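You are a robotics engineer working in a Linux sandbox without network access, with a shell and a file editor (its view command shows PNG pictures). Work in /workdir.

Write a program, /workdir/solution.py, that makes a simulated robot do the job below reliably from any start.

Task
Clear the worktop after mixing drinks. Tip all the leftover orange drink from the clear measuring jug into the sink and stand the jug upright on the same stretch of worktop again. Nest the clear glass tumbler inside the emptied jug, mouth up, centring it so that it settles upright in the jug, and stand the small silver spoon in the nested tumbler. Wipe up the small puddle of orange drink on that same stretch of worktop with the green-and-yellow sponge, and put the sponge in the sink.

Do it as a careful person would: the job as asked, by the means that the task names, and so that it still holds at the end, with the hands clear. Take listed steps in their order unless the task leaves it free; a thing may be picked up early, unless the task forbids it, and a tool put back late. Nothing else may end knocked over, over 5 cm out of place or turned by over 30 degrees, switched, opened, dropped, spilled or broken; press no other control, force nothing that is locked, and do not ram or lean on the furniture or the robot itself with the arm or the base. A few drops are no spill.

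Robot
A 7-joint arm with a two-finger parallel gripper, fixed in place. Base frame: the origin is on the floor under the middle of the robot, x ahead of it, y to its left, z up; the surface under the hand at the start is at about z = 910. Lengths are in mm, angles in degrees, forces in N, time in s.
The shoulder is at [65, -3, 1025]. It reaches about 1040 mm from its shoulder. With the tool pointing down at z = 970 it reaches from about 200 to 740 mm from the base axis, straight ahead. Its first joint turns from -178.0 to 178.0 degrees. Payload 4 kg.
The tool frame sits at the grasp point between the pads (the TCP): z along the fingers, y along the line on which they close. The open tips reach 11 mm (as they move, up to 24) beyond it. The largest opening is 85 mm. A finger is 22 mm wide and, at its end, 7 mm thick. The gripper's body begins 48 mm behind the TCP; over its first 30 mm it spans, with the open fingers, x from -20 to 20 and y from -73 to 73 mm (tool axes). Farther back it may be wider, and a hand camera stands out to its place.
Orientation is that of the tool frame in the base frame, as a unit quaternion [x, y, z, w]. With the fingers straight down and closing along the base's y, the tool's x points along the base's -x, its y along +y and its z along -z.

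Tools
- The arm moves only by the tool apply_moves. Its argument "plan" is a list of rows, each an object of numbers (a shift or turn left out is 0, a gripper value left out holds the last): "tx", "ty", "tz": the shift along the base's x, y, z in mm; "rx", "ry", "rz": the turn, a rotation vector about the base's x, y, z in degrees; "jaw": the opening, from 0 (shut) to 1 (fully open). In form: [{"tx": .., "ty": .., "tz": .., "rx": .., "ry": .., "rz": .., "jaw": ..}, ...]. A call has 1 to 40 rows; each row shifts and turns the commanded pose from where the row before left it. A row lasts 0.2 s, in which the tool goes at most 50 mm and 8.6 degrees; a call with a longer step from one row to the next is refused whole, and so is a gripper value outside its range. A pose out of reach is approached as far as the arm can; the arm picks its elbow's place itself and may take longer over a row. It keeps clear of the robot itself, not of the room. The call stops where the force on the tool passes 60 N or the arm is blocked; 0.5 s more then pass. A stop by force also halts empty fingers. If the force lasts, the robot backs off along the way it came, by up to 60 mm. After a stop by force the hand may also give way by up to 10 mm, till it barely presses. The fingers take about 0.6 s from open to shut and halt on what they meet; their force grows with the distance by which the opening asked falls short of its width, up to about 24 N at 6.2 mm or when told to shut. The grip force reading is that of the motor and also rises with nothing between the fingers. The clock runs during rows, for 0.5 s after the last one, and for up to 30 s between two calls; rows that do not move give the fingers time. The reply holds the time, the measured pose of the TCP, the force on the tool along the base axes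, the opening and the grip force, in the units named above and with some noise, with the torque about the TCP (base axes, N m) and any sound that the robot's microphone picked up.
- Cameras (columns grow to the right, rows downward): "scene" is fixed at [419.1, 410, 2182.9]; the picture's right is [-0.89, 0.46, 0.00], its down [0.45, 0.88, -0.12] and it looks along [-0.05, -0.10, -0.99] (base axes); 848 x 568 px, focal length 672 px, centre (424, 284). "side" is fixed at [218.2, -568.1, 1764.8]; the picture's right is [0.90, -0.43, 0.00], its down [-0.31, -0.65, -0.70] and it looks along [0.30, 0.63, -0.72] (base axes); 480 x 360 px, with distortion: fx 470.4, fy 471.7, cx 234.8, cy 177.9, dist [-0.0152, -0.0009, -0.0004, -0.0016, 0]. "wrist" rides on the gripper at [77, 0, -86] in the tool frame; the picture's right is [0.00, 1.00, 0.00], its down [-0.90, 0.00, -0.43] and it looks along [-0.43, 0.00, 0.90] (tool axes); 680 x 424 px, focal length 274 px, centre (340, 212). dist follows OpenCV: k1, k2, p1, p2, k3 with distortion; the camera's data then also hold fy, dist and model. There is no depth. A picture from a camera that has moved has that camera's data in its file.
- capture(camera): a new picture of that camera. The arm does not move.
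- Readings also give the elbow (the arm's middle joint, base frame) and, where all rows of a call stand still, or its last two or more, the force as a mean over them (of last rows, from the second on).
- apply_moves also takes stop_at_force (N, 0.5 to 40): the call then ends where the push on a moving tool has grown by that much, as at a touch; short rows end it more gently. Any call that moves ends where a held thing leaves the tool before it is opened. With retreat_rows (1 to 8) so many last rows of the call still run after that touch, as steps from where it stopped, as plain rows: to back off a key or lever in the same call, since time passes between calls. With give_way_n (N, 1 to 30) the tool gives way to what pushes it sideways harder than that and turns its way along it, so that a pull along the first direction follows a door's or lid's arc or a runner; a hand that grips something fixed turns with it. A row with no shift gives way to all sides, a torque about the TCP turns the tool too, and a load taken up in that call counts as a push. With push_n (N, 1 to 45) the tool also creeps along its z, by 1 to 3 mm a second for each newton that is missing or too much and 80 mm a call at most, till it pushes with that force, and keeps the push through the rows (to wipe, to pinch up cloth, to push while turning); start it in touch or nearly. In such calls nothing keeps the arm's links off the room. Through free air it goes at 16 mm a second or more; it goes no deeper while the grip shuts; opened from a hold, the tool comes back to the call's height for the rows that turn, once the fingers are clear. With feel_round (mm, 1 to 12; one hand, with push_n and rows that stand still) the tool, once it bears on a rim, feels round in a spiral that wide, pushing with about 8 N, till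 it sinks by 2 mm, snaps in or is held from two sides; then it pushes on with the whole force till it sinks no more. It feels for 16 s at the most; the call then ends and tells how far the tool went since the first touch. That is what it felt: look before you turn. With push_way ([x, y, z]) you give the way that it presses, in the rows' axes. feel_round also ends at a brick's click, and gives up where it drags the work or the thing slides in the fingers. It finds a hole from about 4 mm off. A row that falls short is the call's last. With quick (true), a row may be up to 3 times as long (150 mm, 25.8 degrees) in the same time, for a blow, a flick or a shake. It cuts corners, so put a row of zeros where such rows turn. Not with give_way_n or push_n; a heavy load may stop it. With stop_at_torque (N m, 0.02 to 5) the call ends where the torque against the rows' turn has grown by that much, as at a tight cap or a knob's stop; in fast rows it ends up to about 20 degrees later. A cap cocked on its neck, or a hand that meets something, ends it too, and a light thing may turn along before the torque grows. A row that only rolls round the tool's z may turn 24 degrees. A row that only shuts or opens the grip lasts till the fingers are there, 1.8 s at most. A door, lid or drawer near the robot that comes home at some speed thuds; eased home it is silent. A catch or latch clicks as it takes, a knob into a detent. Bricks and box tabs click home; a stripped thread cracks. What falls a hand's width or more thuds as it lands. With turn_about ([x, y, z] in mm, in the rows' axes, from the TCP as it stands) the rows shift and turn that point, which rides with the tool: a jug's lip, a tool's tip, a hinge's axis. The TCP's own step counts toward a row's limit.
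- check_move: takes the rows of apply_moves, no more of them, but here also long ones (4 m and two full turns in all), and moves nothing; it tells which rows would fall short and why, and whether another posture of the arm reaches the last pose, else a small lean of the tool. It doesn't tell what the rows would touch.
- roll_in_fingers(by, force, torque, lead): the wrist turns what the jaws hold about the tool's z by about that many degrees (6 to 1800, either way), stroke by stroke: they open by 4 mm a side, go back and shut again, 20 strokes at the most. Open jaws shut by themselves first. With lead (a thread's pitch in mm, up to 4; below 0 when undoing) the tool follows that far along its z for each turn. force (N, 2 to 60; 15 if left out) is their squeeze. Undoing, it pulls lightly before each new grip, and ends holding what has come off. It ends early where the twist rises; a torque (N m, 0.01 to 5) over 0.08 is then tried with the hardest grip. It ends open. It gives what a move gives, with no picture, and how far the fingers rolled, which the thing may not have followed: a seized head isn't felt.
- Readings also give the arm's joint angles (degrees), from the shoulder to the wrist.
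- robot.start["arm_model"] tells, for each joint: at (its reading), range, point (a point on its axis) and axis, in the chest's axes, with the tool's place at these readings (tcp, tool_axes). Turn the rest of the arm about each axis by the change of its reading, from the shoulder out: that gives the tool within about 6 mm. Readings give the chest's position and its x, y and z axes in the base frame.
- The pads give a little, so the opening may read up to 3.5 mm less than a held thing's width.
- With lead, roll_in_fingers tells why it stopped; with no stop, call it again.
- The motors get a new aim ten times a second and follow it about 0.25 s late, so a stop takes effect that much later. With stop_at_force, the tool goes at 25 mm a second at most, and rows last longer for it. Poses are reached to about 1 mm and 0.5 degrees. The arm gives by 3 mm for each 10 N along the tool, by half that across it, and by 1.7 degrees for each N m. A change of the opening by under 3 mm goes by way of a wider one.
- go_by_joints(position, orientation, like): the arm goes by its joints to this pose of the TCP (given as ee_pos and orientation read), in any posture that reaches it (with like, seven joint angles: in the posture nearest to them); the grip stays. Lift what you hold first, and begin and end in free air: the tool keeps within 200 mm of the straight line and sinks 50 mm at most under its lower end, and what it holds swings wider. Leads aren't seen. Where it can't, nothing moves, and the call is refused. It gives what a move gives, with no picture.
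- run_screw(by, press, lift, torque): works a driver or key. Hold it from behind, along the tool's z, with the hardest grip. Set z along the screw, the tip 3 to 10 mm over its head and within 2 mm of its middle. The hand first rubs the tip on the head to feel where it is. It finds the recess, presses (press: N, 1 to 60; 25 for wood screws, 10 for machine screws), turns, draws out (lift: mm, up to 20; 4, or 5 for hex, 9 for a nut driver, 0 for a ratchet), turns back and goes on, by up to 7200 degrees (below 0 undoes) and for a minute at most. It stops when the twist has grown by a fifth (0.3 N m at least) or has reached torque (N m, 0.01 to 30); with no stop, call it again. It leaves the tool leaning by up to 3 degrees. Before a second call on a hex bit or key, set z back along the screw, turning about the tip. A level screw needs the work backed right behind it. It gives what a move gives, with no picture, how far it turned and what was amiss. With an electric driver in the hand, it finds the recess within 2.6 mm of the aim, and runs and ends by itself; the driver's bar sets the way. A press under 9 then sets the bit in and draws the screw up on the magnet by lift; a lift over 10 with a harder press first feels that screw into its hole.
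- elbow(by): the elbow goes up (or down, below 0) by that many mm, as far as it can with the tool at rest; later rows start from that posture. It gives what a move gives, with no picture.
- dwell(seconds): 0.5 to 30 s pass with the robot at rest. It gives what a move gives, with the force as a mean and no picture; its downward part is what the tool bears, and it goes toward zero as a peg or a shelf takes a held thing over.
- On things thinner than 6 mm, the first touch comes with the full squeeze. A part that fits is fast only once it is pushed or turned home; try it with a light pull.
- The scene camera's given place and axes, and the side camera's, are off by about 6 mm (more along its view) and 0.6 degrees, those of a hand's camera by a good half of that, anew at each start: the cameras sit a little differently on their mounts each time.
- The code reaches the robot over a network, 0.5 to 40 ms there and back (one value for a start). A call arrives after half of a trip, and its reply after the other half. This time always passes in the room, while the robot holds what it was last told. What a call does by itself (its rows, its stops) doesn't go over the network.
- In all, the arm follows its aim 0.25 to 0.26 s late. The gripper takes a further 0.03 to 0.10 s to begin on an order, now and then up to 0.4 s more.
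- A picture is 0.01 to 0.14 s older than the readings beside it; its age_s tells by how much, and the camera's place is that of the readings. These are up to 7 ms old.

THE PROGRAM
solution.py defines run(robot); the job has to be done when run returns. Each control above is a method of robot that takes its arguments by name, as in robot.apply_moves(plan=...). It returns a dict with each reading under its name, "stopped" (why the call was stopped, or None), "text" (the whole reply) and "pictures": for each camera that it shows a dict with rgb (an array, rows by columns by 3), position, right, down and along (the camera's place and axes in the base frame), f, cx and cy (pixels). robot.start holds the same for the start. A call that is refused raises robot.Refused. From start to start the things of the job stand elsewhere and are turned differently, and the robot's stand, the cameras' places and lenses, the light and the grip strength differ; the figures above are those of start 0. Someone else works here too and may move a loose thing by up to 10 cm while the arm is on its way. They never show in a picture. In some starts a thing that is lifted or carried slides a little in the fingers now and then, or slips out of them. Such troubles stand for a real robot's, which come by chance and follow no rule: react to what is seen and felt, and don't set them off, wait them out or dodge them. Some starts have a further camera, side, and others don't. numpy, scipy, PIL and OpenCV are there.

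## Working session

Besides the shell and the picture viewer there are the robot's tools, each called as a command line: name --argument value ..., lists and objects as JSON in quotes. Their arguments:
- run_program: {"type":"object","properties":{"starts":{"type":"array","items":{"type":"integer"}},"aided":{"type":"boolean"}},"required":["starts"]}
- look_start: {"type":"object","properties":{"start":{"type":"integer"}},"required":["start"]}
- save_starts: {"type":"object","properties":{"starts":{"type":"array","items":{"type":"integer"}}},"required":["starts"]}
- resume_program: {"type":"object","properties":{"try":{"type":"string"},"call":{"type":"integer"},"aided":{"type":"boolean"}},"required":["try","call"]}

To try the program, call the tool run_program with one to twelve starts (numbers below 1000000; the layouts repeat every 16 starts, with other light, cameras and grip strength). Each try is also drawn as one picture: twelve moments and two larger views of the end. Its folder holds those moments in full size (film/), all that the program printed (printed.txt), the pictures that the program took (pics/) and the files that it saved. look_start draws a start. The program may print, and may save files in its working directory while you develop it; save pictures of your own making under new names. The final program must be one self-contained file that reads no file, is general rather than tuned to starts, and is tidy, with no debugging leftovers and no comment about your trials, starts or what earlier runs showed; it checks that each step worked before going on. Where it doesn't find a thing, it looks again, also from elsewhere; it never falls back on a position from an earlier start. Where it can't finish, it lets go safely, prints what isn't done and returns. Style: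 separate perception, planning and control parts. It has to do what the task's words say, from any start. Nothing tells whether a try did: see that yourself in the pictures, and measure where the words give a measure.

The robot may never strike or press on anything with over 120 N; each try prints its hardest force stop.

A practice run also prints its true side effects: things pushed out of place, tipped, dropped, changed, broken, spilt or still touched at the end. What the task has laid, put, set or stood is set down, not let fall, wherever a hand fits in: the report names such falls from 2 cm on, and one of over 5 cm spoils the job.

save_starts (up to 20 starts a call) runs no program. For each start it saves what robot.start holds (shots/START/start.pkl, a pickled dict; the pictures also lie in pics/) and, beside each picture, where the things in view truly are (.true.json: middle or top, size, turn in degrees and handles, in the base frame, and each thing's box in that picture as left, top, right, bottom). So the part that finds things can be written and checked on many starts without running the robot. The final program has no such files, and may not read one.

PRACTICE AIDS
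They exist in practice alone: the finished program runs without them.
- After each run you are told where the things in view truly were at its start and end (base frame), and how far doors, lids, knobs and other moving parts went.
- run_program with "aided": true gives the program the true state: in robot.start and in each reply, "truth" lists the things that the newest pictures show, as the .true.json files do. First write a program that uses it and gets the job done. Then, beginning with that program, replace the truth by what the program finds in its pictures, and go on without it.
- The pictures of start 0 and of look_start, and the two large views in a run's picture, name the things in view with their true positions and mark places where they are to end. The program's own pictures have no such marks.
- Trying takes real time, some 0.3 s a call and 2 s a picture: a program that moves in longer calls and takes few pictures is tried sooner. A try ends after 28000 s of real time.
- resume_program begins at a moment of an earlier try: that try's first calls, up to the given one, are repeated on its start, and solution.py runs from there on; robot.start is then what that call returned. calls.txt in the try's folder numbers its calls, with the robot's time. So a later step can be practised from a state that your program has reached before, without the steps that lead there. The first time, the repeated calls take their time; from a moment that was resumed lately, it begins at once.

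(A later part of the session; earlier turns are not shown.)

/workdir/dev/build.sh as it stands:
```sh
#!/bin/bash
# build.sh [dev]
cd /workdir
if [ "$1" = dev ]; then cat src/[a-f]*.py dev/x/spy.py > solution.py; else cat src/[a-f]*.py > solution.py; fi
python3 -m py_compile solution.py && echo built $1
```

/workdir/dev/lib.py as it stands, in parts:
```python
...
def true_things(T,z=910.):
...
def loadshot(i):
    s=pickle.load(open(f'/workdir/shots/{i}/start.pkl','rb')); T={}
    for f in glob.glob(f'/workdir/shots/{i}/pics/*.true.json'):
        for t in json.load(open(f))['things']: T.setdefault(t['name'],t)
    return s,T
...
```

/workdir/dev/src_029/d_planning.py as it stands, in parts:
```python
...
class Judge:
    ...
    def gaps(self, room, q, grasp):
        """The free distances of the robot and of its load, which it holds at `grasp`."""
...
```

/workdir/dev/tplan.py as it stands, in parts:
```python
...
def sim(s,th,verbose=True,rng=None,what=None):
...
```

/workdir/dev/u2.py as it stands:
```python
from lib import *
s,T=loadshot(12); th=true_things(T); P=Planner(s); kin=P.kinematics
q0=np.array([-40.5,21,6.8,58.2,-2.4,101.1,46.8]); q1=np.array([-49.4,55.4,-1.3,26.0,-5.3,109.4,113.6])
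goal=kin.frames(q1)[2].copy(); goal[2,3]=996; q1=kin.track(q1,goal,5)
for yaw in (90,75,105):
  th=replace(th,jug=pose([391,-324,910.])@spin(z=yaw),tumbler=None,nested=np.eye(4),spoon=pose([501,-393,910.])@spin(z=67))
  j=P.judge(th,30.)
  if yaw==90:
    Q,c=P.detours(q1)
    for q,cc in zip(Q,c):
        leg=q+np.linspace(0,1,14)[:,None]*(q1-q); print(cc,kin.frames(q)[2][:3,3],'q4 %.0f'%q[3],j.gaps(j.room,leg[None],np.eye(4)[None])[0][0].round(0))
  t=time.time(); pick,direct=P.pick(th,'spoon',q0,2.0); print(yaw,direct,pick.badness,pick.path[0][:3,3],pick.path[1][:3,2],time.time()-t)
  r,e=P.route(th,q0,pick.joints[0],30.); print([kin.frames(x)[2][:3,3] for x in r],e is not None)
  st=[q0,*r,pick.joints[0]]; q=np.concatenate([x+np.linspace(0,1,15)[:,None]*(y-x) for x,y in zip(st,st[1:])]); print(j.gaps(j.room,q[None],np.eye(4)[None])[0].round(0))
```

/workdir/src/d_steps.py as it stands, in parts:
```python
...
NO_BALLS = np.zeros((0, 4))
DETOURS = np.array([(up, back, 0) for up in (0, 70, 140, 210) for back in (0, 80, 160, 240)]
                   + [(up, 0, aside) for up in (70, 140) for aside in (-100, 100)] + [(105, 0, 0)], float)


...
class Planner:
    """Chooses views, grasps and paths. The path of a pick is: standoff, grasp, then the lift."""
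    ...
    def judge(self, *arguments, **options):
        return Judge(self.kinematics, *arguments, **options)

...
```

```bash
cd /workdir; python3 - <<'E'
import sys
sys.path.insert(0,'dev'); from sub import sub
sub('d_steps.py','''DETOURS = np.array([(up, back, 0) for up in (0, 70, 140, 210) for back in (0, 80, 160, 240)]
                   + [(up, 0, aside) for up in (70, 140) for aside in (-100, 100)] + [(105, 0, 0)], float)
''','''DETOURS = np.array([(up, back, 0) for up in (0, 70, 140, 210) for back in (0, 40, 80, 160, 240)]
                   + [(up, 40, aside) for up in (70, 140) for aside in (-100, 100)], float)
''')
E
cd dev; python3 u2.py | cut -c1-170 | tail -14; export OMP_NUM_THREADS=1 OPENBLAS_NUM_THREADS=1; (python3 tdense.py 32 80 > /tmp/d0.txt 2>&1 &) ; python3 tdense.py 80 128 > /tmp/d1.txt 2>&1; sleep 60; cat /tmp/d0.txt /tmp/d1.txt | sed 's/\[[0-9]* [A-Za-z]*\] \[/[/g' | grep -E "^route|FAIL|Error" | cut -c1-600
```

```text
270.0 [ 377.  -471.8 1066. ] q4 25 [47. 38. 30. 24. 20. 18. 18. 15. 12. 10. 11. 15. 19. 25.]
270.0 [ 520.8 -332.8 1066. ] q4 31 [44. 38. 34. 30. 26. 24. 22. 22. 24. 26. 29. 30. 27. 25.]
90 True 0.8887293813657525 [ 487.7 -441.   996. ] [-0.   0.2 -1. ] 2.115640640258789
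[array([ 468.8, -337.5, 1126.1]), array([ 531.6, -342.6, 1066. ])] True
[[123. 119. 116. 113. 109. 105. 101.  97.  93.  88.  83.  79.  76.  73.  68.  68.  63.  59.  56.  53.  51.  50.  51.  52.  54.  57.  55.  54.  53.  52.  52.  48.  44.
   41.  39.  37.  36.  36.  37.  39.  41.  43.  42.  38.  34.]]
75 True 0.3636520360286183 [ 478.1 -446.9  995.1] [ 0.1  0.3 -0.9] 1.9951250553131104
[array([ 415.3, -351.7, 1151.9]), array([ 423.5, -388.5, 1135.1])] True
[[123. 121. 119. 118. 116. 114. 112. 111. 109. 107. 105. 104. 102. 100.  98.  98.  97.  95.  93.  92.  90.  89.  88.  87.  86.  85.  83.  81.  79.  77.  77.  64.  52.
   43.  35.  30.  31.  37.  35.  35.  37.  37.  40.  37.  34.]]
105 False 1.5861068753803147 [ 504.8 -404.6  995.8] [-0.1  0.2 -1. ] 1.2749488353729248
[array([ 359.7, -293.2, 1236.8]), array([ 459. , -308.8, 1162.2]), array([ 542.5, -303.7, 1065.8])] True
[[123. 130. 135. 141. 146. 151. 156. 161. 166. 171. 176. 181. 185. 184. 182. 182. 190. 186. 181. 175. 170. 165. 159. 154. 148. 142. 136. 130. 122. 115. 115. 108. 102.
   94.  86.  80.  75.  71.  69.  68.  69.  66.  63.  61.  60.  60.  55.  51.  46.  43.  39.  37.  35.  34.  34.  34.  35.  33.  32.  26.]]
Still running in the background as job /tmp/bash_jobs.1000/693b1a2c3ea2 (pid 3078).
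```

```bash
pgrep -f tdense; cat /tmp/d0.txt /tmp/d1.txt | sed -E 's/(\[[0-9]* [A-Za-z]*\] )+\[/[/g' | grep -E "^route|FAIL|Error" | cut -c1-420; grep -c MOVEJUG /tmp/d0.txt /tmp/d1.txt
```

```text
[36 Jug] jug b1.0 t30 | stand b3.6 [408.  34.] | tumbler b0.7 t10 | FAIL at tumbler: no place for the tumbler t19 {'jug': [451.0, 89.0], 'spoon': [811.0, -152.0], 'sponge': [547.0, -144.0]}
route sponge 188 worst [(18.4, 18.4, 0, '38Tumbler'), (18.4, 18.4, 0, '54Jug')] biggest miss [(59.0, 59.0, 0, '32Sponge'), (89.0, 89.0, 0, '32Sponge')]
route spoon 141 worst [(8.9, 8.9, 0, '43Jug'), (16.0, 16.0, 0, '44Spoon')] biggest miss [(18.5, 20.8, 7, '60Tumbler'), (43.7, 48.8, 15, '32Sponge')]
route to jug 51 worst [(24.6, 24.6, 98, '47jug'), (24.6, 24.6, 99, '45Sponge')] biggest miss [(28.1, 28.1, 98, '32Sponge'), (28.1, 28.1, 98, '33Sponge')]
route to sponge 47 worst [(23.1, 23.1, 98, '47jug'), (23.1, 23.1, 98, '63Jug')] biggest miss [(68.2, 68.2, 99, '32Sponge'), (68.3, 68.3, 99, '33Sponge')]
route to spoon 57 worst [(17.3, 18.8, 90, '44Spoon'), (17.4, 17.5, 98, '43Jug')] biggest miss [(17.3, 18.8, 90, '44Spoon'), (17.4, 17.5, 98, '43Jug')]
route to tumbler 65 worst [(39.7, 53.5, 22, '43Jug'), (39.7, 53.5, 22, '59Sponge')] biggest miss [(39.8, 45.9, 16, '32Sponge'), (53.5, 53.5, 0, '33Sponge')]
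[103 Jug] jug b0.5 t30 | stand b7.4 [548. -86.] | tumbler b0.8 t0 | FAIL at tumbler: no place for the tumbler t12 {'jug': [492.0, -61.0], 'spoon': [602.0, -199.0], 'sponge': [446.0, 252.0]}
[106 Jug] jug b1.4 t30 | stand b3.2 [ 588. -206.] | tumbler b0.8 t0 | FAIL at tumbler: no place for the tumbler t19 {'jug': [589.0, -154.0], 'spoon': [927.0, -153.0], 'sponge': [465.0, 79.0]}
route sponge 184 worst [(18.4, 18.4, 0, '102Jug'), (18.4, 18.4, 0, '118Jug')] biggest miss [(59.0, 59.0, 0, '80Sponge'), (89.0, 89.0, 0, '80Sponge')]
route spoon 138 worst [(18.5, 20.8, 7, '124Sponge'), (21.6, 21.6, 0, '107jug')] biggest miss [(18.5, 20.8, 7, '124Sponge'), (43.7, 48.8, 15, '80Sponge')]
route to jug 51 worst [(24.6, 24.6, 99, '109Jug'), (24.6, 24.6, 99, '125Jug')] biggest miss [(28.1, 28.1, 98, '80Sponge'), (28.1, 28.1, 98, '81jug')]
route to sponge 46 worst [(23.1, 23.1, 98, '127Jug'), (23.1, 23.1, 98, '95Jug')] biggest miss [(45.4, 68.2, 25, '80Sponge'), (55.6, 67.4, 37, '81jug')]
route to spoon 51 worst [(14.7, 14.7, 98, '119Jug'), (17.8, 17.8, 98, '110Spoon')] biggest miss [(51.2, 51.5, 90, '80Sponge'), (34.6, 34.6, 99, '81jug')]
route to tumbler 67 worst [(39.7, 53.5, 22, '91Sponge'), (39.8, 45.9, 16, '80Sponge')] biggest miss [(39.8, 45.9, 16, '80Sponge'), (53.5, 53.5, 0, '81jug')]
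/tmp/d0.txt:5
/tmp/d1.txt:10
```

```bash
cd /workdir/dev; cat > u3.py <<'E'
from tplan import *
f=Planner.nest
def nest(self,th,tools,grasps,postures,cost):
    import inspect
    if inspect.stack()[1].function=='sim':
        j=self.judge(th,85.,'tumbler'); print('gap at start',j.gaps(j.room,postures[None],grasps))
    return f(self,th,tools,grasps,postures,cost)
Planner.nest=nest
for seed in (36,103,106):
    i=seed%16; s,T=loadshot(i); rng=np.random.default_rng(seed); what=rng.choice(['jug','Tumbler','Jug','Jug','Spoon','Sponge','Sponge']); sim(s,true_things(T),False,rng,what)
E
python3 u3.py | cut -c1-150; cd ..; dev/build.sh dev
```

```text
gap at start (array([[-16.1]]), array([[-10.3]]))
jug b1.0 t30 | stand b3.6 [408.  34.] | tumbler b0.7 t10 | FAIL at tumbler: no place for the tumbler t19 {'jug': [451.0, 89.0], 'spoon': [811.0, -152.
gap at start (array([[-20.2]]), array([[-12.1]]))
jug b0.5 t30 | stand b7.4 [548. -86.] | tumbler b0.8 t0 | FAIL at tumbler: no place for the tumbler t18 {'jug': [492.0, -61.0], 'spoon': [602.0, -199.
gap at start (array([[23.3]]), array([[-24.2]]))
jug b1.4 t30 | stand b3.2 [ 588. -206.] | tumbler b0.8 t0 | FAIL at tumbler: no place for the tumbler t17 {'jug': [589.0, -154.0], 'spoon': [927.0, -1
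built dev
```

run_program --starts '[220,236,235,233]' --aided true

```text
start 220: the program ran to its end; ended at 392 s after 155 calls; force stops 0; side effects: none; picture: runs/033_start220/film.png
truly, at the start (base frame, mm): sponge middle [596.0, -50.0, 927.0]; sink bowl inside top [593.0, 250.0, 740.0], turned -90.0 degrees; measuring jug middle [666.0, -358.0, 982.0], turned -177.0 degrees; sink bowl middle [595.0, 250.0, 752.0], turned -90.0 degrees; right sink unit worktop top [588.0, -398.0, 910.0], turned -90.0 degrees; tumbler middle [606.0, -153.0, 956.0], turned -58.0 degrees; spoon middle [501.0, -393.0, 919.0], turned 67.0 degrees
truly, at the end (base frame, mm): sponge middle [557.0, 140.0, 756.0]; sink bowl inside top [593.0, 250.0, 740.0], turned -90.0 degrees; measuring jug middle [385.0, -348.0, 982.0], turned -101.0 degrees; sink bowl middle [595.0, 250.0, 752.0], turned -90.0 degrees; right sink unit worktop top [588.0, -398.0, 910.0], turned -90.0 degrees; tumbler middle [390.0, -332.0, 960.0], turned -74.0 degrees; spoon middle [379.0, -351.0, 1006.0], turned 59.0 degrees; tap spout middle [750.0, 250.0, 1182.0], turned to 0.0 degrees (shut 0.0, open 60.0); tap lever middle [828.0, 190.0, 982.0], turned to -0.0 degrees (shut 0.0, open 40.0); plug middle [822.0, 440.0, 926.0], turned -90.0 degrees
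truly, parts that move: tap spout turns from 0 (shut) to 60 (open) degrees: 0 at the start, 0 to 0 on the way, 0 at the end; tap lever turns from 0 (shut) to 40 (open) degrees: -0 at the start, -0 to -0 on the way, -0 at the end; sink unit cupboard drawer slides from 0 (shut) to 475 (open) mm: 0 at the start, 0 to 0 on the way, 0 at the end
undone [] clock 391.9 real 1040

start 236: the program ran to its end; ended at 978 s after 358 calls; force stops 0; side effects: none; picture: runs/033_start236/film.png
truly, at the start (base frame, mm): sponge middle [596.0, -50.0, 927.0]; sink bowl inside top [593.0, 250.0, 740.0], turned -90.0 degrees; measuring jug middle [666.0, -358.0, 982.0], turned -177.0 degrees; sink bowl middle [595.0, 250.0, 752.0], turned -90.0 degrees; right sink unit worktop top [588.0, -398.0, 910.0], turned -90.0 degrees; tumbler middle [606.0, -153.0, 956.0], turned -58.0 degrees; spoon middle [501.0, -393.0, 919.0], turned 67.0 degrees
truly, at the end (base frame, mm): sponge middle [554.0, 142.0, 756.0]; sink bowl inside top [593.0, 250.0, 740.0], turned -90.0 degrees; measuring jug middle [373.0, -351.0, 982.0], turned -104.0 degrees; sink bowl middle [595.0, 250.0, 752.0], turned -90.0 degrees; right sink unit worktop top [588.0, -398.0, 910.0], turned -90.0 degrees; tumbler middle [378.0, -335.0, 960.0], turned -73.0 degrees; spoon middle [363.0, -355.0, 1009.0], turned 26.0 degrees; tap spout middle [750.0, 250.0, 1182.0], turned to 0.0 degrees (shut 0.0, open 60.0); tap lever middle [828.0, 190.0, 982.0], turned to -0.0 degrees (shut 0.0, open 40.0); plug middle [822.0, 440.0, 926.0], turned -90.0 degrees
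truly, parts that move: sink unit cupboard drawer slides from 0 (shut) to 475 (open) mm: 0 at the start, 0 to 0 on the way, 0 at the end; tap spout turns from 0 (shut) to 60 (open) degrees: 0 at the start, 0 to 0 on the way, 0 at the end; tap lever turns from 0 (shut) to 40 (open) degrees: -0 at the start, -0 to -0 on the way, -0 at the end; right sink unit sink cupboard door turns from 0 (shut) to 94 (open) degrees: 0 at the start, 0 to 0 on the way, 0 at the end
Trouble: the spoon slipped out of the fingers
Trouble: the tumbler is not to be seen in the jug
Trouble: the spoon is not to be seen
Trouble: the spoon is not to be seen
Trouble: the spoon is not to be seen
Trouble: the spoon is not to be seen
Trouble: the held thing left the tool; the commanded pose is now the measured one
Trouble: the spoon is not to be seen
undone [] clock 978.2 real 2437

start 235: the program ran to its end; ended at 406 s after 157 calls; force stops 0; side effects: none; picture: runs/033_start235/film.png
truly, at the start (base frame, mm): sponge middle [696.0, -236.0, 926.0]; sink bowl inside top [543.0, 200.0, 740.0], turned -90.0 degrees; measuring jug middle [594.0, -472.0, 982.0], turned 92.0 degrees; sink bowl middle [545.0, 200.0, 752.0], turned -90.0 degrees; right sink unit worktop top [538.0, -448.0, 910.0], turned -90.0 degrees; tumbler middle [521.0, -234.0, 956.0], turned -126.0 degrees; spoon middle [365.0, -533.0, 919.0], turned -172.0 degrees; tap spout middle [700.0, 200.0, 1182.0], turned to 0.0 degrees (shut 0.0, open 60.0)
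truly, at the end (base frame, mm): sponge middle [506.0, 90.0, 756.0]; sink bowl inside top [543.0, 200.0, 740.0], turned -90.0 degrees; measuring jug middle [372.0, -387.0, 982.0], turned 5.0 degrees; sink bowl middle [545.0, 200.0, 752.0], turned -90.0 degrees; right sink unit worktop top [538.0, -448.0, 910.0], turned -90.0 degrees; tumbler middle [359.0, -387.0, 960.0], turned -119.0 degrees; spoon middle [376.0, -377.0, 1007.0], turned -151.0 degrees; tap spout middle [700.0, 200.0, 1182.0], turned to 0.0 degrees (shut 0.0, open 60.0); tap lever middle [778.0, 140.0, 982.0], turned to -0.0 degrees (shut 0.0, open 40.0); plug middle [772.0, 390.0, 926.0], turned -90.0 degrees
truly, parts that move: tap spout turns from 0 (shut) to 60 (open) degrees: 0 at the start, 0 to 0 on the way, 0 at the end; sink unit cupboard drawer slides from 0 (shut) to 475 (open) mm: 0 at the start, 0 to 0 on the way, 0 at the end; tap lever turns from 0 (shut) to 40 (open) degrees: -0 at the start, -0 to -0 on the way, -0 at the end; spray bottle trigger turns from 0 (shut) to 20 (open) degrees: -0 at the start, -0 to -0 on the way, -0 at the end; right sink unit sink cupboard door turns from 0 (shut) to 94 (open) degrees: 0 at the start, 0 to 0 on the way, 0 at the end
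undone [] clock 405.9 real 1026

start 233: the program ran to its end; ended at 433 s after 171 calls; force stops 0; side effects: none; picture: runs/033_start233/film.png
truly, at the start (base frame, mm): sponge middle [542.0, 350.0, 926.0]; sink bowl inside top [242.0, 596.0, 740.0], turned -45.0 degrees; measuring jug middle [779.0, 152.0, 982.0], turned -82.0 degrees; sink bowl middle [243.0, 597.0, 752.0], turned -45.0 degrees; right sink unit worktop top [697.0, 135.0, 910.0], turned -45.0 degrees; tumbler middle [718.0, 352.0, 956.0], turned -52.0 degrees; spoon middle [597.0, 34.0, 919.0], turned -115.0 degrees
truly, at the end (base frame, mm): sponge middle [293.0, 492.0, 756.0]; sink bowl inside top [242.0, 596.0, 740.0], turned -45.0 degrees; measuring jug middle [658.0, -123.0, 982.0], turned -68.0 degrees; sink bowl middle [243.0, 597.0, 752.0], turned -45.0 degrees; right sink unit worktop top [697.0, 135.0, 910.0], turned -45.0 degrees; tumbler middle [651.0, -107.0, 960.0], turned -59.0 degrees; spoon middle [665.0, -123.0, 1006.0], turned 133.0 degrees; tap spout middle [353.0, 707.0, 1182.0], turned to 0.0 degrees (shut 0.0, open 60.0); tap lever middle [451.0, 720.0, 982.0], turned to -0.0 degrees (shut 0.0, open 40.0); plug middle [270.0, 892.0, 926.0], turned -45.0 degrees
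truly, parts that move: sink unit cupboard drawer slides from 0 (shut) to 475 (open) mm: 0 at the start, 0 to 0 on the way, 0 at the end; tap spout turns from 0 (shut) to 60 (open) degrees: 0 at the start, 0 to 0 on the way, 0 at the end; tap lever turns from 0 (shut) to 40 (open) degrees: -0 at the start, -0 to -0 on the way, -0 at the end; right sink unit sink cupboard door turns from 0 (shut) to 94 (open) degrees: 0 at the start, 0 to 0 on the way, 0 at the end
undone [] clock 433.0 real 1009
```

```bash
cd /workdir; python3 dev/digest.py 220 236 235 233 | cut -c1-420; grep -n -E "^!!!" runs/033_start236/dev.txt | head -20
```

```text
== 220
   95 MOVED spoon [384.0, -344.0, 1017.0] -> [379.0, -351.0, 1006.0] yaw 60.0 59.0 tilt 60
   155 !!! undone [] clock 391.9 real 1040
   jugn7 42 | tumblern7 25 | spoonn7 51 | spongen7 21!(1,-4,-2°) | jugn1 15 14 15 14 15 6!(1,-1,7°) 17 15 7 5!(32,144,67°) 13 | Hjug 13/11 11/12 7/3 9/12 | drink_left 0.003 | tumblern1 6!(-60,-18,58°) 17 14 19 22 20 | Htumbler 20/6 24/6 | spoonn1 20 18 | Hspoon 8/3 8/6 | spoon_scores 8.7,5.3 | spongen1 14 13!(3,-1,-2°) 17 | puddle_left 0.112
== 236
   87 !!! Trouble: the spoon slipped out of the fingers
   87 MOVED spoon [500.0, -394.0, 927.0] -> [461.0, -351.0, 1115.0] yaw 67.0 67.0 tilt 7
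   88 MOVED spoon [461.0, -351.0, 1115.0] -> [486.0, -339.0, 1141.0] yaw 67.0 29.0 tilt 15
   90 MOVED spoon [491.0, -339.0, 1173.0] -> [475.0, -336.0, 1214.0] yaw -11.0 -49.0 tilt 11
   91 MOVED spoon [475.0, -336.0, 1214.0] -> [442.0, -324.0, 1257.0] yaw -49.0 -85.0 tilt 2
   92 MOVED spoon [442.0, -324.0, 1257.0] -> [442.0, -323.0, 1187.0] yaw -85.0 -85.0 tilt 2
   94 MOVED spoon [442.0, -323.0, 1187.0] -> [342.0, -453.0, 1171.0] yaw -85.0 -74.0 tilt 22
   96 MOVED spoon [342.0, -453.0, 1171.0] -> [402.0, -458.0, 1177.0] yaw -74.0 -39.0 tilt 20
   97 MOVED spoon [402.0, -458.0, 1177.0] -> [448.0, -473.0, 1221.0] yaw -39.0 -2.0 tilt 32
   98 MOVED spoon [448.0, -473.0, 1221.0] -> [449.0, -474.0, 1148.0] yaw -2.0 -2.0 tilt 27
   100 MOVED spoon [449.0, -474.0, 1148.0] -> [529.0, -324.0, 1159.0] yaw -2.0 -3.0 tilt 23
   102 MOVED spoon [529.0, -324.0, 1159.0] -> [574.0, -146.0, 1159.0] yaw -3.0 16.0 tilt 23
   104 MOVED spoon [574.0, -146.0, 1159.0] -> [438.0, -122.0, 1179.0] yaw 16.0 72.0 tilt 8
   107 !!! Trouble: the tumbler is not to be seen in the jug
   108 MOVED spoon [438.0, -122.0, 1179.0] -> [467.0, -200.0, 1165.0] yaw 71.0 23.0 tilt 14
   109 MOVED spoon [467.0, -200.0, 1165.0] -> [474.0, -288.0, 1162.0] yaw 23.0 -31.0 tilt 20
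   110 MOVED spoon [474.0, -288.0, 1162.0] -> [459.0, -354.0, 1178.0] yaw -31.0 -87.0 tilt 10
   112 MOVED spoon [459.0, -354.0, 1178.0] -> [358.0, -512.0, 1182.0] yaw -87.0 -134.0 tilt 8
   114 MOVED spoon [358.0, -512.0, 1182.0] -> [417.0, -539.0, 1169.0] yaw -134.0 -99.0 tilt 11
   115 MOVED spoon [417.0, -539.0, 1169.0] -> [470.0, -525.0, 1170.0] yaw -99.0 -67.0 tilt 11
   117 MOVED spoon [470.0, -525.0, 1170.0] -> [584.0, -376.0, 1178.0] yaw -67.0 -65.0 tilt 7
   119 MOVED spoon [584.0, -376.0, 1178.0] -> [641.0, -172.0, 1178.0] yaw -65.0 -46.0 tilt 7
   121 MOVED spoon [641.0, -172.0, 1178.0] -> [572.0, -178.0, 1165.0] yaw -46.0 -20.0 tilt 14
   122 MOVED spoon [572.0, -178.0, 1165.0] -> [507.0, -155.0, 1175.0] yaw -20.0 12.0 tilt 18
   124 MOVED spoon [507.0, -155.0, 1175.0] -> [436.0, -158.0, 1171.0] yaw 12.0 -25.0 tilt 21
   125 MOVED spoon [436.0, -158.0, 1171.0] -> [351.0, -171.0, 1172.0] yaw -25.0 -62.0 tilt 18
   128 !!! Trouble: the spoon is not to be seen
   129 MOVED spoon [351.0, -171.0, 1172.0] -> [476.0, -345.0, 1169.0] yaw -62.0 -87.0 tilt 20
   131 MOVED spoon [476.0, -345.0, 1169.0] -> [367.0, -487.0, 1169.0] yaw -87.0 -102.0 tilt 13
   133 MOVED spoon [367.0, -487.0, 1169.0] -> [435.0, -482.0, 1139.0] yaw -102.0 -63.0 tilt 10
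   134 MOVED spoon [435.0, -482.0, 1139.0] -> [457.0, -491.0, 1147.0] yaw -63.0 -36.0 tilt 11
   136 MOVED spoon [457.0, -491.0, 1147.0] -> [562.0, -348.0, 1164.0] yaw -36.0 -34.0 tilt 5
   138 MOVED spoon [562.0, -348.0, 1164.0] -> [611.0, -159.0, 1163.0] yaw -34.0 -16.0 tilt 5
   140 MOVED spoon [611.0, -159.0, 1163.0] -> [547.0, -164.0, 1151.0] yaw -16.0 9.0 tilt 12
   141 MOVED spoon [547.0, -164.0, 1151.0] -> [477.0, -144.0, 1173.0] yaw 9.0 41.0 tilt 16
   143 MOVED spoon [477.0, -144.0, 1173.0] -> [327.0, -154.0, 1173.0] yaw 41.0 46.0 tilt 16
   146 !!! Trouble: the spoon is not to be seen
   147 MOVED spoon [327.0, -154.0, 1172.0] -> [359.0, -216.0, 1152.0] yaw 46.0 4.0 tilt 30
   148 MOVED spoon [359.0, -216.0, 1152.0] -> [395.0, -277.0, 1152.0] yaw 4.0 -45.0 tilt 28
   149 MOVED spoon [395.0, -277.0, 1152.0] -> [440.0, -308.0, 1170.0] yaw -45.0 -85.0 tilt 19
   151 MOVED spoon [440.0, -308.0, 1170.0] -> [341.0, -442.0, 1148.0] yaw -85.0 -72.0 tilt 8
   153 MOVED spoon [341.0, -442.0, 1148.0] -> [390.0, -453.0, 1155.0] yaw -72.0 -41.0 tilt 4
   154 MOVED spoon [390.0, -453.0, 1155.0] -> [437.0, -479.0, 1200.0] yaw -41.0 -10.0 tilt 18
   155 MOVED spoon [437.0, -479.0, 1200.0] -> [437.0, -479.0, 1130.0] yaw -10.0 -10.0 tilt 18
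   157 MOVED spoon [437.0, -479.0, 1130.0] -> [519.0, -326.0, 1139.0] yaw -10.0 -7.0 tilt 9
   159 MOVED spoon [519.0, -326.0, 1139.0] -> [565.0, -152.0, 1140.0] yaw -7.0 11.0 tilt 9
   161 MOVED spoon [565.0, -152.0, 1140.0] -> [435.0, -138.0, 1165.0] yaw 11.0 67.0 tilt 22
   164 !!! Trouble: the spoon is not to be seen
   165 MOVED spoon [435.0, -138.0, 1165.0] -> [448.0, -206.0, 1153.0] yaw 68.0 24.0 tilt 32
   166 MOVED spoon [448.0, -206.0, 1153.0] -> [456.0, -278.0, 1152.0] yaw 24.0 -33.0 tilt 39
   167 MOVED spoon [456.0, -278.0, 1152.0] -> [455.0, -334.0, 1167.0] yaw -33.0 -90.0 tilt 29
   169 MOVED spoon [455.0, -334.0, 1167.0] -> [372.0, -497.0, 1167.0] yaw -90.0 -133.0 tilt 23
   171 MOVED spoon [372.0, -497.0, 1167.0] -> [420.0, -523.0, 1157.0] yaw -133.0 -97.0 tilt 21
   172 MOVED spoon [420.0, -523.0, 1157.0] -> [464.0, -511.0, 1154.0] yaw -97.0 -66.0 tilt 11
   174 MOVED spoon [464.0, -511.0, 1154.0] -> [577.0, -360.0, 1165.0] yaw -66.0 -65.0 tilt 20
   176 MOVED spoon [577.0, -360.0, 1165.0] -> [629.0, -159.0, 1166.0] yaw -65.0 -45.0 tilt 20
   178 MOVED spoon [629.0, -159.0, 1166.0] -> [554.0, -171.0, 1155.0] yaw -45.0 -20.0 tilt 30
   179 MOVED spoon [554.0, -171.0, 1155.0] -> [488.0, -156.0, 1167.0] yaw -20.0 14.0 tilt 33
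   181 MOVED spoon [488.0, -156.0, 1167.0] -> [418.0, -148.0, 1165.0] yaw 14.0 -25.0 tilt 38
   182 MOVED spoon [418.0, -148.0, 1165.0] -> [343.0, -156.0, 1166.0] yaw -25.0 -63.0 tilt 32
   185 !!! Trouble: the spoon is not to be seen
   186 MOVED spoon [343.0, -156.0, 1166.0] -> [474.0, -332.0, 1165.0] yaw -63.0 -89.0 tilt 31
   188 MOVED spoon [474.0, -332.0, 1165.0] -> [371.0, -476.0, 1162.0] yaw -88.0 -101.0 tilt 19
   190 MOVED spoon [371.0, -476.0, 1162.0] -> [430.0, -473.0, 1130.0] yaw -101.0 -62.0 tilt 15
   191 MOVED spoon [430.0, -473.0, 1130.0] -> [449.0, -486.0, 1137.0] yaw -62.0 -37.0 tilt 4
   193 MOVED spoon [449.0, -486.0, 1137.0] -> [552.0, -342.0, 1154.0] yaw -37.0 -35.0 tilt 9
   195 MOVED spoon [552.0, -342.0, 1154.0] -> [601.0, -156.0, 1154.0] yaw -35.0 -16.0 tilt 9
   197 MOVED spoon [601.0, -156.0, 1154.0] -> [535.0, -168.0, 1144.0] yaw -16.0 8.0 tilt 22
   198 MOVED spoon [535.0, -168.0, 1144.0] -> [462.0, -157.0, 1163.0] yaw 8.0 41.0 tilt 24
   200 MOVED spoon [462.0, -157.0, 1163.0] -> [445.0, -229.0, 919.0] yaw 41.0 15.0 tilt 5
   201 !!! Trouble: the held thing left the tool; the commanded pose is now the measured one
   219 !!! Trouble: the spoon is not to be seen
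   298 MOVED spoon [369.0, -351.0, 1015.0] -> [363.0, -355.0, 1009.0] yaw 22.0 26.0 tilt 90
   358 !!! undone [] clock 978.2 real 2437
   jugn7 39 26 20!(17,19,-59°) 27 28 | tumblern7 27 25 33 17 22 25 34 26 36 | spoonn7 50 14!(330,-481,23°) 15!(238,-487,-10°) 14!(338,-496,24°) 37 | spongen7 23 20 14 24 25 | jugn1 15 14 15 15 15 12 10 4!(108,-17,0°) 2!(107,113,-1°) 0!(-1,-3,-12°) 6!(-16,154,7°) 18 15 15 11 3!(-95,152,-10°) 12 | Hjug 13/13 10/25 13/7 7/52 9/28 13/5 | drink_left 0.005 | tumblern1 4!(-105,-110,58°) 15 12 16 20 21 | Htumbler 20/7 21/7 |
== 235
   157 !!! undone [] clock 405.9 real 1026
   jugn7 37 | tumblern7 34 | spoonn7 52 | spongen7 23 | jugn1 13 12 12 12 16 14 16 13 8!(-1,-2,-7°) 7 | Hjug 13/10 14/10 11/9 10/9 | drink_left 0.037 | tumblern1 3!(175,-166,-54°) 20 19 20 23 21 | Htumbler 23/3 24/6 | spoonn1 18 16 | Hspoon 5/1 5/2 | spoon_scores 11.2,6.8 | spongen1 13 14 12 | puddle_left 0.071
== 233
   171 !!! undone [] clock 433.0 real 1009
   jugn7 39 | tumblern7 28 | spoonn7 49 | spongen7 33 | jugn1 15 14 15 0!(0,-3,-15°) 14 16 10 19 14 15 | Hjug 18/14 16/13 10/15 15/13 | drink_left 0.033 | tumblern1 6!(-71,-158,52°) 17 14 17 13 9 18 20 20 | Htumbler 14/5 15/5 17/9 25/8 | spoonn1 19 18 | Hspoon 7/1 8/13 | spoon_scores 13.1,7.5 | spongen1 15 16 19 | puddle_left 0.078
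125:!!! Trouble: the spoon slipped out of the fingers
165:!!! Trouble: the tumbler is not to be seen in the jug
207:!!! Trouble: the spoon is not to be seen
243:!!! Trouble: the spoon is not to be seen
280:!!! Trouble: the spoon is not to be seen
322:!!! Trouble: the spoon is not to be seen
348:!!! Trouble: the held thing left the tool; the commanded pose is now the measured one
375:!!! Trouble: the spoon is not to be seen
566:!!! undone [] clock 978.2 real 2437
```

```bash
cd /workdir; cat src/c4_checks.py; sed -n 60,175p src/c2_worktop.py
```

```text
# The least score that proves a thing: in the survey's views, and in one view from close by.
SURE_IN_SURVEY = {"jug": 18.0, "tumbler": 14.0, "spoon": 22.0, "sponge": 15.0}
SURE_IN_ONE_VIEW = {"jug": 10.5, "tumbler": 11.0, "spoon": 17.0, "sponge": 10.0}
SURE_WHERE_EXPECTED = 7.0
# For a thing in the fingers: the least score, and the least change of its hold that the camera can tell.
SURE_IN_HAND = {"jug": (7.0, 20.0), "tumbler": (7.0, 12.0), "spoon": (4.8, 20.0)}


def find_things(views, scene, kitchen, known):
    """All that the survey's views show; what they don't show is None. A puddle stays where it is known to be."""
    things = Things(kitchen, puddle=known.puddle, puddle_radius=known.puddle_radius)
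    for name, least in SURE_IN_SURVEY.items():
        place, score = find(name, views, kitchen, apply(kitchen, MIDDLE), 380.0)
        if score > least:
            setattr(things, name, place)
    if things.jug is not None and (things.tumbler is None or np.hypot(*(things.tumbler - things.jug)[:2, 3]) < 30.0):
        things.tumbler, things.nested = None, find_nested(views, things)
        things.spoon_stands = things.nested is not None and things.spoon is None and spoon_stands(views, things)
    if things.puddle is None:
        things.puddle, things.puddle_radius = find_puddle(views, things)
    things.bystanders = find_bystanders([*views, scene], things)
    return things


def find_again(name, view, things):
    """The pose of a thing near where it was, from one view; or None."""
    expected = getattr(things, name)
    place, score = find(name, [view], things.kitchen, expected[:3, 3], 120.0, expected)
    move = inverse(expected) @ place
    unmoved = np.hypot(*move[:2, 3]) < 12.0 and abs(bearing(move[:3, 0])) < 10.0
    if score < (SURE_WHERE_EXPECTED if unmoved else SURE_IN_ONE_VIEW[name]):
        return None
    # One view tells little of how the jug is turned.
    return pose(place[:3, 3], expected[:3, :3]) if unmoved and name == "jug" else place


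def changed_hold(name, view, tool, grasp):
    """The new grasp, if the view shows that the thing has slid in the fingers; or None."""
    if name not in SURE_IN_HAND:
        return None
    (found, score), (least_score, least_change) = find_in_hand(name, view, tool, grasp), SURE_IN_HAND[name]
    return found if score > least_score and apart(inverse(found), inverse(grasp)) > least_change else None


def find_nested(views, things):
    """Where in the jug's frame the tumbler stands upright on the jug's floor, or None."""
    place, score = find("tumbler", views, things.kitchen, things.jug[:3, 3], 20.0, raised=JUG_FLOOR)
    nested = inverse(things.jug) @ place
    return nested if score > SURE_IN_ONE_VIEW["tumbler"] and np.hypot(*nested[:2, 3]) < 20.0 else None


def drink_left(view, jug):
    """How much redder the jug's floor is than its walls."""
    ring = heading(np.arange(0, 360, 6.0))
    redness = np.where(view.clear > 0, -greenness(blur(view.rgb, 1.5)), np.nan)
    floor, walls = (sample(redness, view.project(apply(jug, np.concatenate([r * ring + z * UP for r, z in rings]))))
                    for rings in ([(r, 6.0) for r in (15, 25, 33, 40)], [(53.0, 50.0), (55.0, 80.0)]))
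    return np.nanpercentile(floor, 75) - np.nanmedian(walls)


def spoon_scores(views, things):
    """How well a spoon's handle matches: leaning out of the nested tumbler, and lying across the rims."""
    handle = Outline(SPOON_EDGE[SPOON_EDGE[:, 0] < 30.0], streaks)
    layers = [picture_layer(view, handle, 0.8) for view in views]
    around = np.arange(0, 360, 3.0)
    yaw, lean, aside, roll = combinations(around, np.arange(20.0, 36.0, 3.0), [-8.0, 0.0, 8.0], [0.0, 90.0, 180.0])
    standing = things.jug @ things.nested @ shift(z=TUMBLER_FLOOR) @ spin(z=yaw) @ shift(20.0, aside) \
        @ spin(y=90.0 - lean) @ spin(x=roll)
    yaw, lean, aside, roll = combinations(around, np.arange(54.0, 91.0, 4.0), np.arange(-30, 31, 10.0), [0.0, 180.0])
    lying = things.jug @ spin(z=yaw) @ shift(-JUG_RIM, 0.0, JUG_HEIGHT) @ spin(z=aside) \
        @ spin(y=90.0 - lean) @ spin(x=roll) @ shift(125.0)
    return [likeness(handle, layers, tips @ pose(-SPOON_TIP)).max() for tips in (standing, lying)]


def spoon_stands(views, things):
    standing, lying = spoon_scores(views, things)
    return standing > max(lying, 4.3 * np.sqrt(len(views)))


def sponge_in_sink(view, kitchen):
    return find("sponge", [view], kitchen, kitchen[:3, 3], 200.0, raised=-SINK_DEPTH)[1] > SURE_IN_ONE_VIEW["sponge"]


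def puddle_left(views, things):
    """The most that any spot of the puddle's place is more amber than the stone round it, in all views."""
    grid = Grid.around(things.puddle[:3, 3], things.puddle_radius + 35.0, 2.0)
    points = grid.points(things.level)
    out = np.linalg.norm(points - things.puddle[:3, 3], axis=-1) - things.puddle_radius
    free = on_stone(things.kitchen, points, 4.0) & ~footprints(things, grid, 8.0)
    tinges = []
    for view in views:
        flat, seen = view.flatten(grid, things.level)
        amber, around = tints(flat, stone_colour(view, things.kitchen))[1], seen & free & (out > 3.0)
        tinges.append(np.where(seen, amber - (np.median(amber[around]) if around.any() else 0.0), np.nan))
    tinge = np.nan_to_num(np.fmin.reduce(tinges)) * (free & (out < 10.0))
    return blur(tinge.astype(np.float32), 2.5).max()
        kitchen = climb(contrast, kitchen @ shift(x=350.0), steps, about=shift(x=-350.0))[0]
    return kitchen


def opened(mask, pixels):
    """The parts of a mask that a disc of this radius fits into."""
    disc = cv2.getStructuringElement(cv2.MORPH_ELLIPSE, (2 * pixels + 1,) * 2)
    return cv2.morphologyEx(mask.astype(np.uint8), cv2.MORPH_OPEN, disc) > 0


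def grown(mask, pixels):
    return ~shrink(np.pad(~mask, pixels, constant_values=True), pixels)[pixels:-pixels, pixels:-pixels]


def stone_colour(view, kitchen):
    grid = Grid.over(kitchen, (SINK_PLATE[1], FAR_END), (FRONT_EDGE, BACK_WALL), 3.0)
    flat, seen = view.flatten(grid, kitchen[2, 3])
    return np.median(np.log(blur(flat, 0.7)[seen] + 8.0), 0) if seen.any() else np.zeros(3)


def tints(flat, colour):
    """How much brighter a flattened view is than stone of that colour, and how much more amber,
    which is the hue both of wood and of a film of the drink."""
    red, green, blue = np.moveaxis(np.log(blur(flat, 1.0) + 8.0) - colour, -1, 0)
    yellow = 0.5 * (red + green) - blue
    return (red + green + blue) / 3.0, np.minimum(yellow, 0.3) - 2.0 * np.abs(red - green - 0.45 * yellow)


def footprints(things, grid, margin):
    """The cells under the job's own things."""
    points = grid.points(0.0)[..., :2]
    under = np.zeros(points.shape[:2], bool)
    for name, posts in POSTS.items():
        if getattr(things, name) is not None:
            for x, radius, _ in posts:
                under |= np.linalg.norm(points - apply(getattr(things, name), [x, 0, 0])[:2], axis=-1) < radius + margin
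    return under


def hull(name, place):
    """Corners of a convex body round a thing."""
    ring = heading(np.arange(0, 360, 30.0))
    return apply(place, np.concatenate([[x, 0, z] + radius * ring for x, radius, top in POSTS[name] for z in (0, top)]))


def circles(mask):
    """A few circles (column, row, radius) that cover a mask closely."""
    labels, count = ndimage.label(mask)
    for label in range(1, count + 1):
        cells = np.argwhere(labels == label)[:, ::-1].astype(np.float32)
        along = cells @ np.linalg.svd(cells - cells.mean(0), full_matrices=False)[2][0]
        length = np.ptp(along) + 1.0
        pieces = max(1, int(length / max(len(cells) / length, 12.0)))
        piece = ((along - along.min()) / length * pieces).astype(int)
        for k in np.unique(piece):
            centre, radius = cv2.minEnclosingCircle(cells[piece == k])
            yield *centre, radius


def find_bystanders(views, things):
    """Posts that cover whatever else stands on the worktop, carved level by level from all the views."""
    grid = Grid.over(things.kitchen, (SINK_PLATE[1], FAR_END), (FRONT_EDGE, BACK_WALL), 2.0)
    if things.jug is not None:
        views = [view.without(hull("jug", things.jug)) for view in views]
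    colours = [stone_colour(view, things.kitchen) for view in views]
    allowed, posts = on_stone(things.kitchen, grid.points(0.0), 10.0) & ~footprints(things, grid, 8.0), []
    if things.puddle is not None:
        from_puddle = np.linalg.norm(grid.points(things.level) - things.puddle[:3, 3], axis=-1)
        allowed &= from_puddle > things.puddle_radius + 5.0
    for height in (7.0, *np.arange(30.0, 200.0, 20.0)):
        white = wooden = seeing = 0
        for view, colour in zip(views, colours):
            flat, seen = view.flatten(grid, things.level + height)
            bright, amber = tints(flat, colour)
            wood = seen & (amber > 0.1) & (bright > 0.0)
            white, wooden, seeing = white + (seen & (bright > 0.5) & ~wood), wooden + wood, seeing + seen
        if posts:
            mask = opened(allowed & (seeing > 1) & (white == seeing), 1)
        else:
            # Glare is white in a view or two, but not in three.
            mask = opened(allowed & ((white > np.maximum(0.7 * seeing, 2)) | (wooden > 0.6 * seeing)), 1)
            labels, _ = ndimage.label(mask)
            mask &= (np.bincount(labels.ravel()) * grid.cell ** 2 > 500.0)[labels]
        if not mask.any():
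            break
        posts += [(*grid.place(column, row, 0.0)[:2], radius * grid.cell + 2.0, height + 16.0)
                  for column, row, radius in circles(mask)]
        allowed = grown(mask, 1)
    return posts


def median_tints(views, things, grid):
    """The tints of each cell of the stone, as most views show them; 0 where none does."""
    layers = []
    for view in views:
        flat, seen = view.flatten(grid, things.level)
        layers.append(np.where(seen, tints(flat, stone_colour(view, things.kitchen)), np.nan))
    layers = np.sort(layers, 0)
    middle = np.maximum(np.isfinite(layers).sum(0) - 1, 0) // 2
    return np.nan_to_num(np.take_along_axis(layers, middle[None], 0)[0]).astype(np.float32)


def find_puddle(views, things):
    """The puddle's pose, or None, and its radius. Unlike wood, it is darker than the stone round it."""
    grid = Grid.over(things.kitchen, (SINK_PLATE[1], FAR_END), (FRONT_EDGE, BACK_WALL), 2.0)
    free = on_stone(things.kitchen, grid.points(things.level), 4.0) & ~footprints(things, grid, 8.0)
    bright, amber = median_tints(views, things, grid)
    paler = np.maximum(blur(bright, 3.0) - blur_where(bright, free, 20.0), 0.0)
    column, row, strength = summit(blur(np.maximum(amber - 1.5 * paler, 0.0) * free, 6.0))
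    if strength < 0.11:
        return None, 0.0
    stain = opened(free & (blur(amber, 1.0) > 0.08), 2).astype(np.uint8)
    labels, _ = ndimage.label(cv2.circle(stain, (round(column), round(row)), 5, 1, -1))
    rows, columns = np.nonzero(labels == labels[round(row), round(column)])
    (column, row), radius = cv2.minEnclosingCircle(np.column_stack([columns, rows]).astype(np.float32))
    return pose(grid.place(column, row, things.level)), radius * grid.cell
```

```bash
cd /workdir; sed -n 104,130p runs/033_start236/dev.txt | cut -c1-230; echo ...; sed -n 342,350p runs/033_start236/dev.txt | cut -c1-260; echo; grep -h -E "close_on/set_fingers/rest" runs/0[0-9]*/dev.txt | grep spoon | grep -o "w [0-9.]* [0-9.]*" | awk '{printf "%s/%s ",$2,$3}'; echo; grep -h -B1 -E "slipped out" runs/0*/dev.txt | grep -v "^--" | grep -o -E "w [0-9.]+ [0-9.]+|the [a-z]+ slipped" | tr '\n' ' '
```

```text
72 nest_tumbler/nest_tumbler/go 200.6 [377.2, -333.7, 1167.4] F [0.4, 0.9, 0.4] w 85.2 0.1 q [-41, 21, 9, 58, -3, 101, 33] 
73 nest_tumbler/nest_tumbler/snap wrist
   # find jug n1 score 15.1 at [ 375.2 -336.8] err [-0.7  0.2  0.5] yaw 2 t0.9
   # find tumbler n1 score 16.1 at [ 378.2 -335.4] err [ 0.2 -0.4  0. ] yaw 73 t0.0
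74 stand_spoon/stand_spoon/take_for_jug/take/pick_up/set_fingers 205.5 [377.2, -333.6, 1167.4] F [0.4, 0.6, -0.1] w 30.7 0.1 q [-41, 21, 9, 58, -3, 101, 34] 
75 stand_spoon/stand_spoon/take_for_jug/take/pick_up/set_fingers/rest 206.5 [377.2, -333.7, 1167.4] F [-1.0, 0.4, 0.5] w 30.7 0.1 q [-41, 21, 9, 58, -3, 101, 34] 
76 stand_spoon/stand_spoon/take_for_jug/take/pick_up/travel/swing 209.1 [460.2, -342.1, 1158.1] F [-0.6, 0.2, -1.5] w 30.7 0.0 q [-42, 34, 3, 39, -6, 109, 68] 
77 stand_spoon/stand_spoon/take_for_jug/take/pick_up/travel/swing 211.6 [525.9, -341.2, 1133.9] F [0.8, 0.2, -0.1] w 30.7 0.2 q [-42, 46, -3, 21, -8, 115, 104] 
78 stand_spoon/stand_spoon/take_for_jug/take/pick_up/travel/snap wrist
   # find jug n1 score 11.7 at [ 375.5 -335.7] err [-0.6  1.3  0.5] yaw 2 t0.9
79 stand_spoon/stand_spoon/take_for_jug/take/pick_up/travel/feel 220.8 [480.7, -438.9, 995.1] F [-0.4, -0.6, -0.3] w 30.7 0.0 q [-51, 49, -1, 41, -8, 94, 117] 
80 stand_spoon/stand_spoon/take_for_jug/take/pick_up/aimed/snap wrist
   # find spoon n1 score 19.5 at [ 500.9 -394.1] err [-0.1 -1.1  0. ] yaw 1 t2.6
81 stand_spoon/stand_spoon/take_for_jug/take/pick_up/feel 225.8 [484.0, -435.6, 954.3] F [0.3, 0.4, 0.1] w 30.7 0.0 q [-51, 50, -1, 48, -8, 88, 118] 
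82 stand_spoon/stand_spoon/take_for_jug/take/pick_up/aimed/snap wrist
   # find spoon n1 score 18.2 at [ 500.7 -394.3] err [-0.3 -1.3  0. ] yaw 0 t1.8
83 stand_spoon/stand_spoon/take_for_jug/take/pick_up/lower/feel 228.5 [484.3, -434.3, 946.9] F [-0.3, 0.2, 0.4] w 30.7 0.1 q [-51, 49, -1, 49, -8, 86, 119] 
84 stand_spoon/stand_spoon/take_for_jug/take/pick_up/lower/feel 231.2 [484.1, -434.4, 934.9] F [-0.2, 0.2, 0.7] w 30.7 0.1 q [-51, 50, -1, 51, -8, 84, 119] stopped in row 11: the force on the tool changed by as much as was ask
85 stand_spoon/stand_spoon/take_for_jug/take/pick_up/close_on/set_fingers 232.3 [484.1, -434.7, 935.8] F [-0.2, 0.1, 2.4] w 11.2 43.0 q [-51, 50, -1, 51, -8, 84, 118] 
86 stand_spoon/stand_spoon/take_for_jug/take/pick_up/close_on/set_fingers/rest 233.3 [484.1, -434.7, 935.8] F [0.8, 0.4, 2.3] w 11.2 43.2 q [-51, 50, -1, 51, -8, 84, 118] 
87 stand_spoon/stand_spoon/take_for_jug/take/pick_up/go 234.2 [482.6, -435.5, 950.8] F [-0.6, -0.4, 0.0] w 11.2 0.4 q [-51, 49, -1, 49, -8, 86, 118] 
!!! Trouble: the spoon slipped out of the fingers
   MOVED spoon [500.0, -394.0, 927.0] -> [461.0, -351.0, 1115.0] yaw 67.0 67.0 tilt 7
88 clear_hand/rise/go 237.6 [443.0, -392.1, 1139.2] F [-0.8, 0.7, -0.2] w 11.2 42.8 q [-51, 40, -2, 31, -8, 112, 114] 
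   MOVED spoon [461.0, -351.0, 1115.0] -> [486.0, -339.0, 1141.0] yaw 67.0 29.0 tilt 15
89 survey/look/travel/swing 240.5 [451.0, -360.0, 1171.0] F [-0.2, 0.5, -0.4] w 11.2 42.5 q [-45, 35, -1, 35, -2, 111, 73] 
   MOVED spoon [486.0, -339.0, 1141.0] -> [491.0, -339.0, 1173.0] yaw 29.0 -11.0 tilt 17
...
198 survey/look/travel/swing 564.6 [507.2, -170.0, 1179.4] F [0.0, 0.7, -0.3] w 9.5 42.9 q [-27, 8, 0, 77, -10, 75, 38] 
   MOVED spoon [535.0, -168.0, 1144.0] -> [462.0, -157.0, 1163.0] yaw 8.0 41.0 tilt 24
199 survey/look/travel/swing 567.2 [448.0, -168.9, 1203.6] F [0.3, 0.6, 0.5] w 6.0 21.8 q [-37, 11, 0, 68, -19, 96, 76] 
200 survey/look/snap wrist
   MOVED spoon [462.0, -157.0, 1163.0] -> [445.0, -229.0, 919.0] yaw 41.0 15.0 tilt 5
201 survey/look/travel/swing 568.0 [448.0, -169.1, 1203.7] F [-0.6, -0.7, 0.6] w 0.0 33.9 q [-38, 11, 0, 68, -19, 96, 76] the held thing left the tool; the commanded pose is now the measured o heard: thud
!!! Trouble: the held thing left the tool; the commanded pose is now the measured one
202 clear_hand/rise/go 569.7 [448.1, -169.1, 1203.8] F [-0.2, 0.2, 0.1] w 0.0 35.2 q [-38, 11, 0, 68, -19, 96, 76] 
203 survey/look/travel/swing 572.8 [440.3, -204.0, 1190.8] F [0.4, -0.4, -0.5] w 0.0 34.9 q [-33, 12, 1, 67, -7, 94, 32] 

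5.2/28.2 11.2/29.8 10.9/28.3 11.2/25.7 11.5/33.5 7.6/26.4 11.4/26.8 7.2/24.4 11.3/24.8 10.9/23.7 11.3/22.0 11.1/44.3 11.0/38.2 3.0/27.7 11.2/30.1 11.3/39.3 11.0/41.9 11.4/24.6 11.0/32.1 11.2/21.9 11.4/40.8 11.3/37.0 11.4/30.1 10.9/40.6 11.5/29.9 11.3/28.9 10.8/42.6 0.0/21.6 29.9/0.1 2.4/25.0 10.9/30.9 8.2/29.3 11.2/29.7 11.0/30.8 11.2/28.0 11.3/36.9 11.1/37.8 11.1/25.7 11.0/40.0 11.1/37.1 11.4/37.8 7.5/40.2 11.3/40.4 8.2/34.3 11.3/34.0 11.1/36.3 7.9/39.3 11.2/39.0 10.5/28.7 7.5/36.8 11.0/36.0 11.0/27.6 11.2/31.9 2.3/23.9 11.0/33.8 11.2/33.9 11.0/19.5 11.5/25.1 11.3/43.7 11.1/43.6 5.1/22.3 11.3/23.6 11.1/23.5 5.2/34.9 11.3/36.5 2.9/31.7 5.4/39.9 10.9/41.8 3.1/36.2 4.8/42.8 11.3/44.9 11.1/45.0 5.2/38.0 8.0/40.5 11.2/39.5 7.9/22.3 11.2/22.9 11.0/23.4 10.9/27.9 7.8/23.5 11.2/23.6 11.0/24.1 11.0/24.3 11.5/23.7 11.1/23.6 11.0/22.9 11.2/22.7 11.2/33.9 11.2/34.0 2.3/27.6 3.3/28.5 2.9/29.0 11.4/20.6 11.6/20.9 11.4/21.9 11.1/21.4 11.1/34.6 11.1/41.1 7.7/38.6 10.5/38.5 11.3/37.5 10.7/42.2 11.2/20.9 11.3/20.9 11.2/43.2 7.6/42.5 10.7/43.0 
w 0.0 32.9 the jug slipped w 0.0 24.0 the jug slipped w 33.5 0.0 the spoon slipped w 34.0 0.0 the spoon slipped w 33.1 0.2 the spoon slipped w 34.3 0.0 the spoon slipped w 34.1 0.2 the spoon slipped w 34.2 0.0 the spoon slipped w 0.0 18.2 the spoon slipped w 0.0 19.0 the spoon slipped w 0.0 19.2 the spoon slipped w 0.2 27.9 the tumbler slipped w 0.1 27.3 the spoon slipped w 0.0 27.0 the spoon slipped w 11.2 0.4 the spoon slipped 
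```

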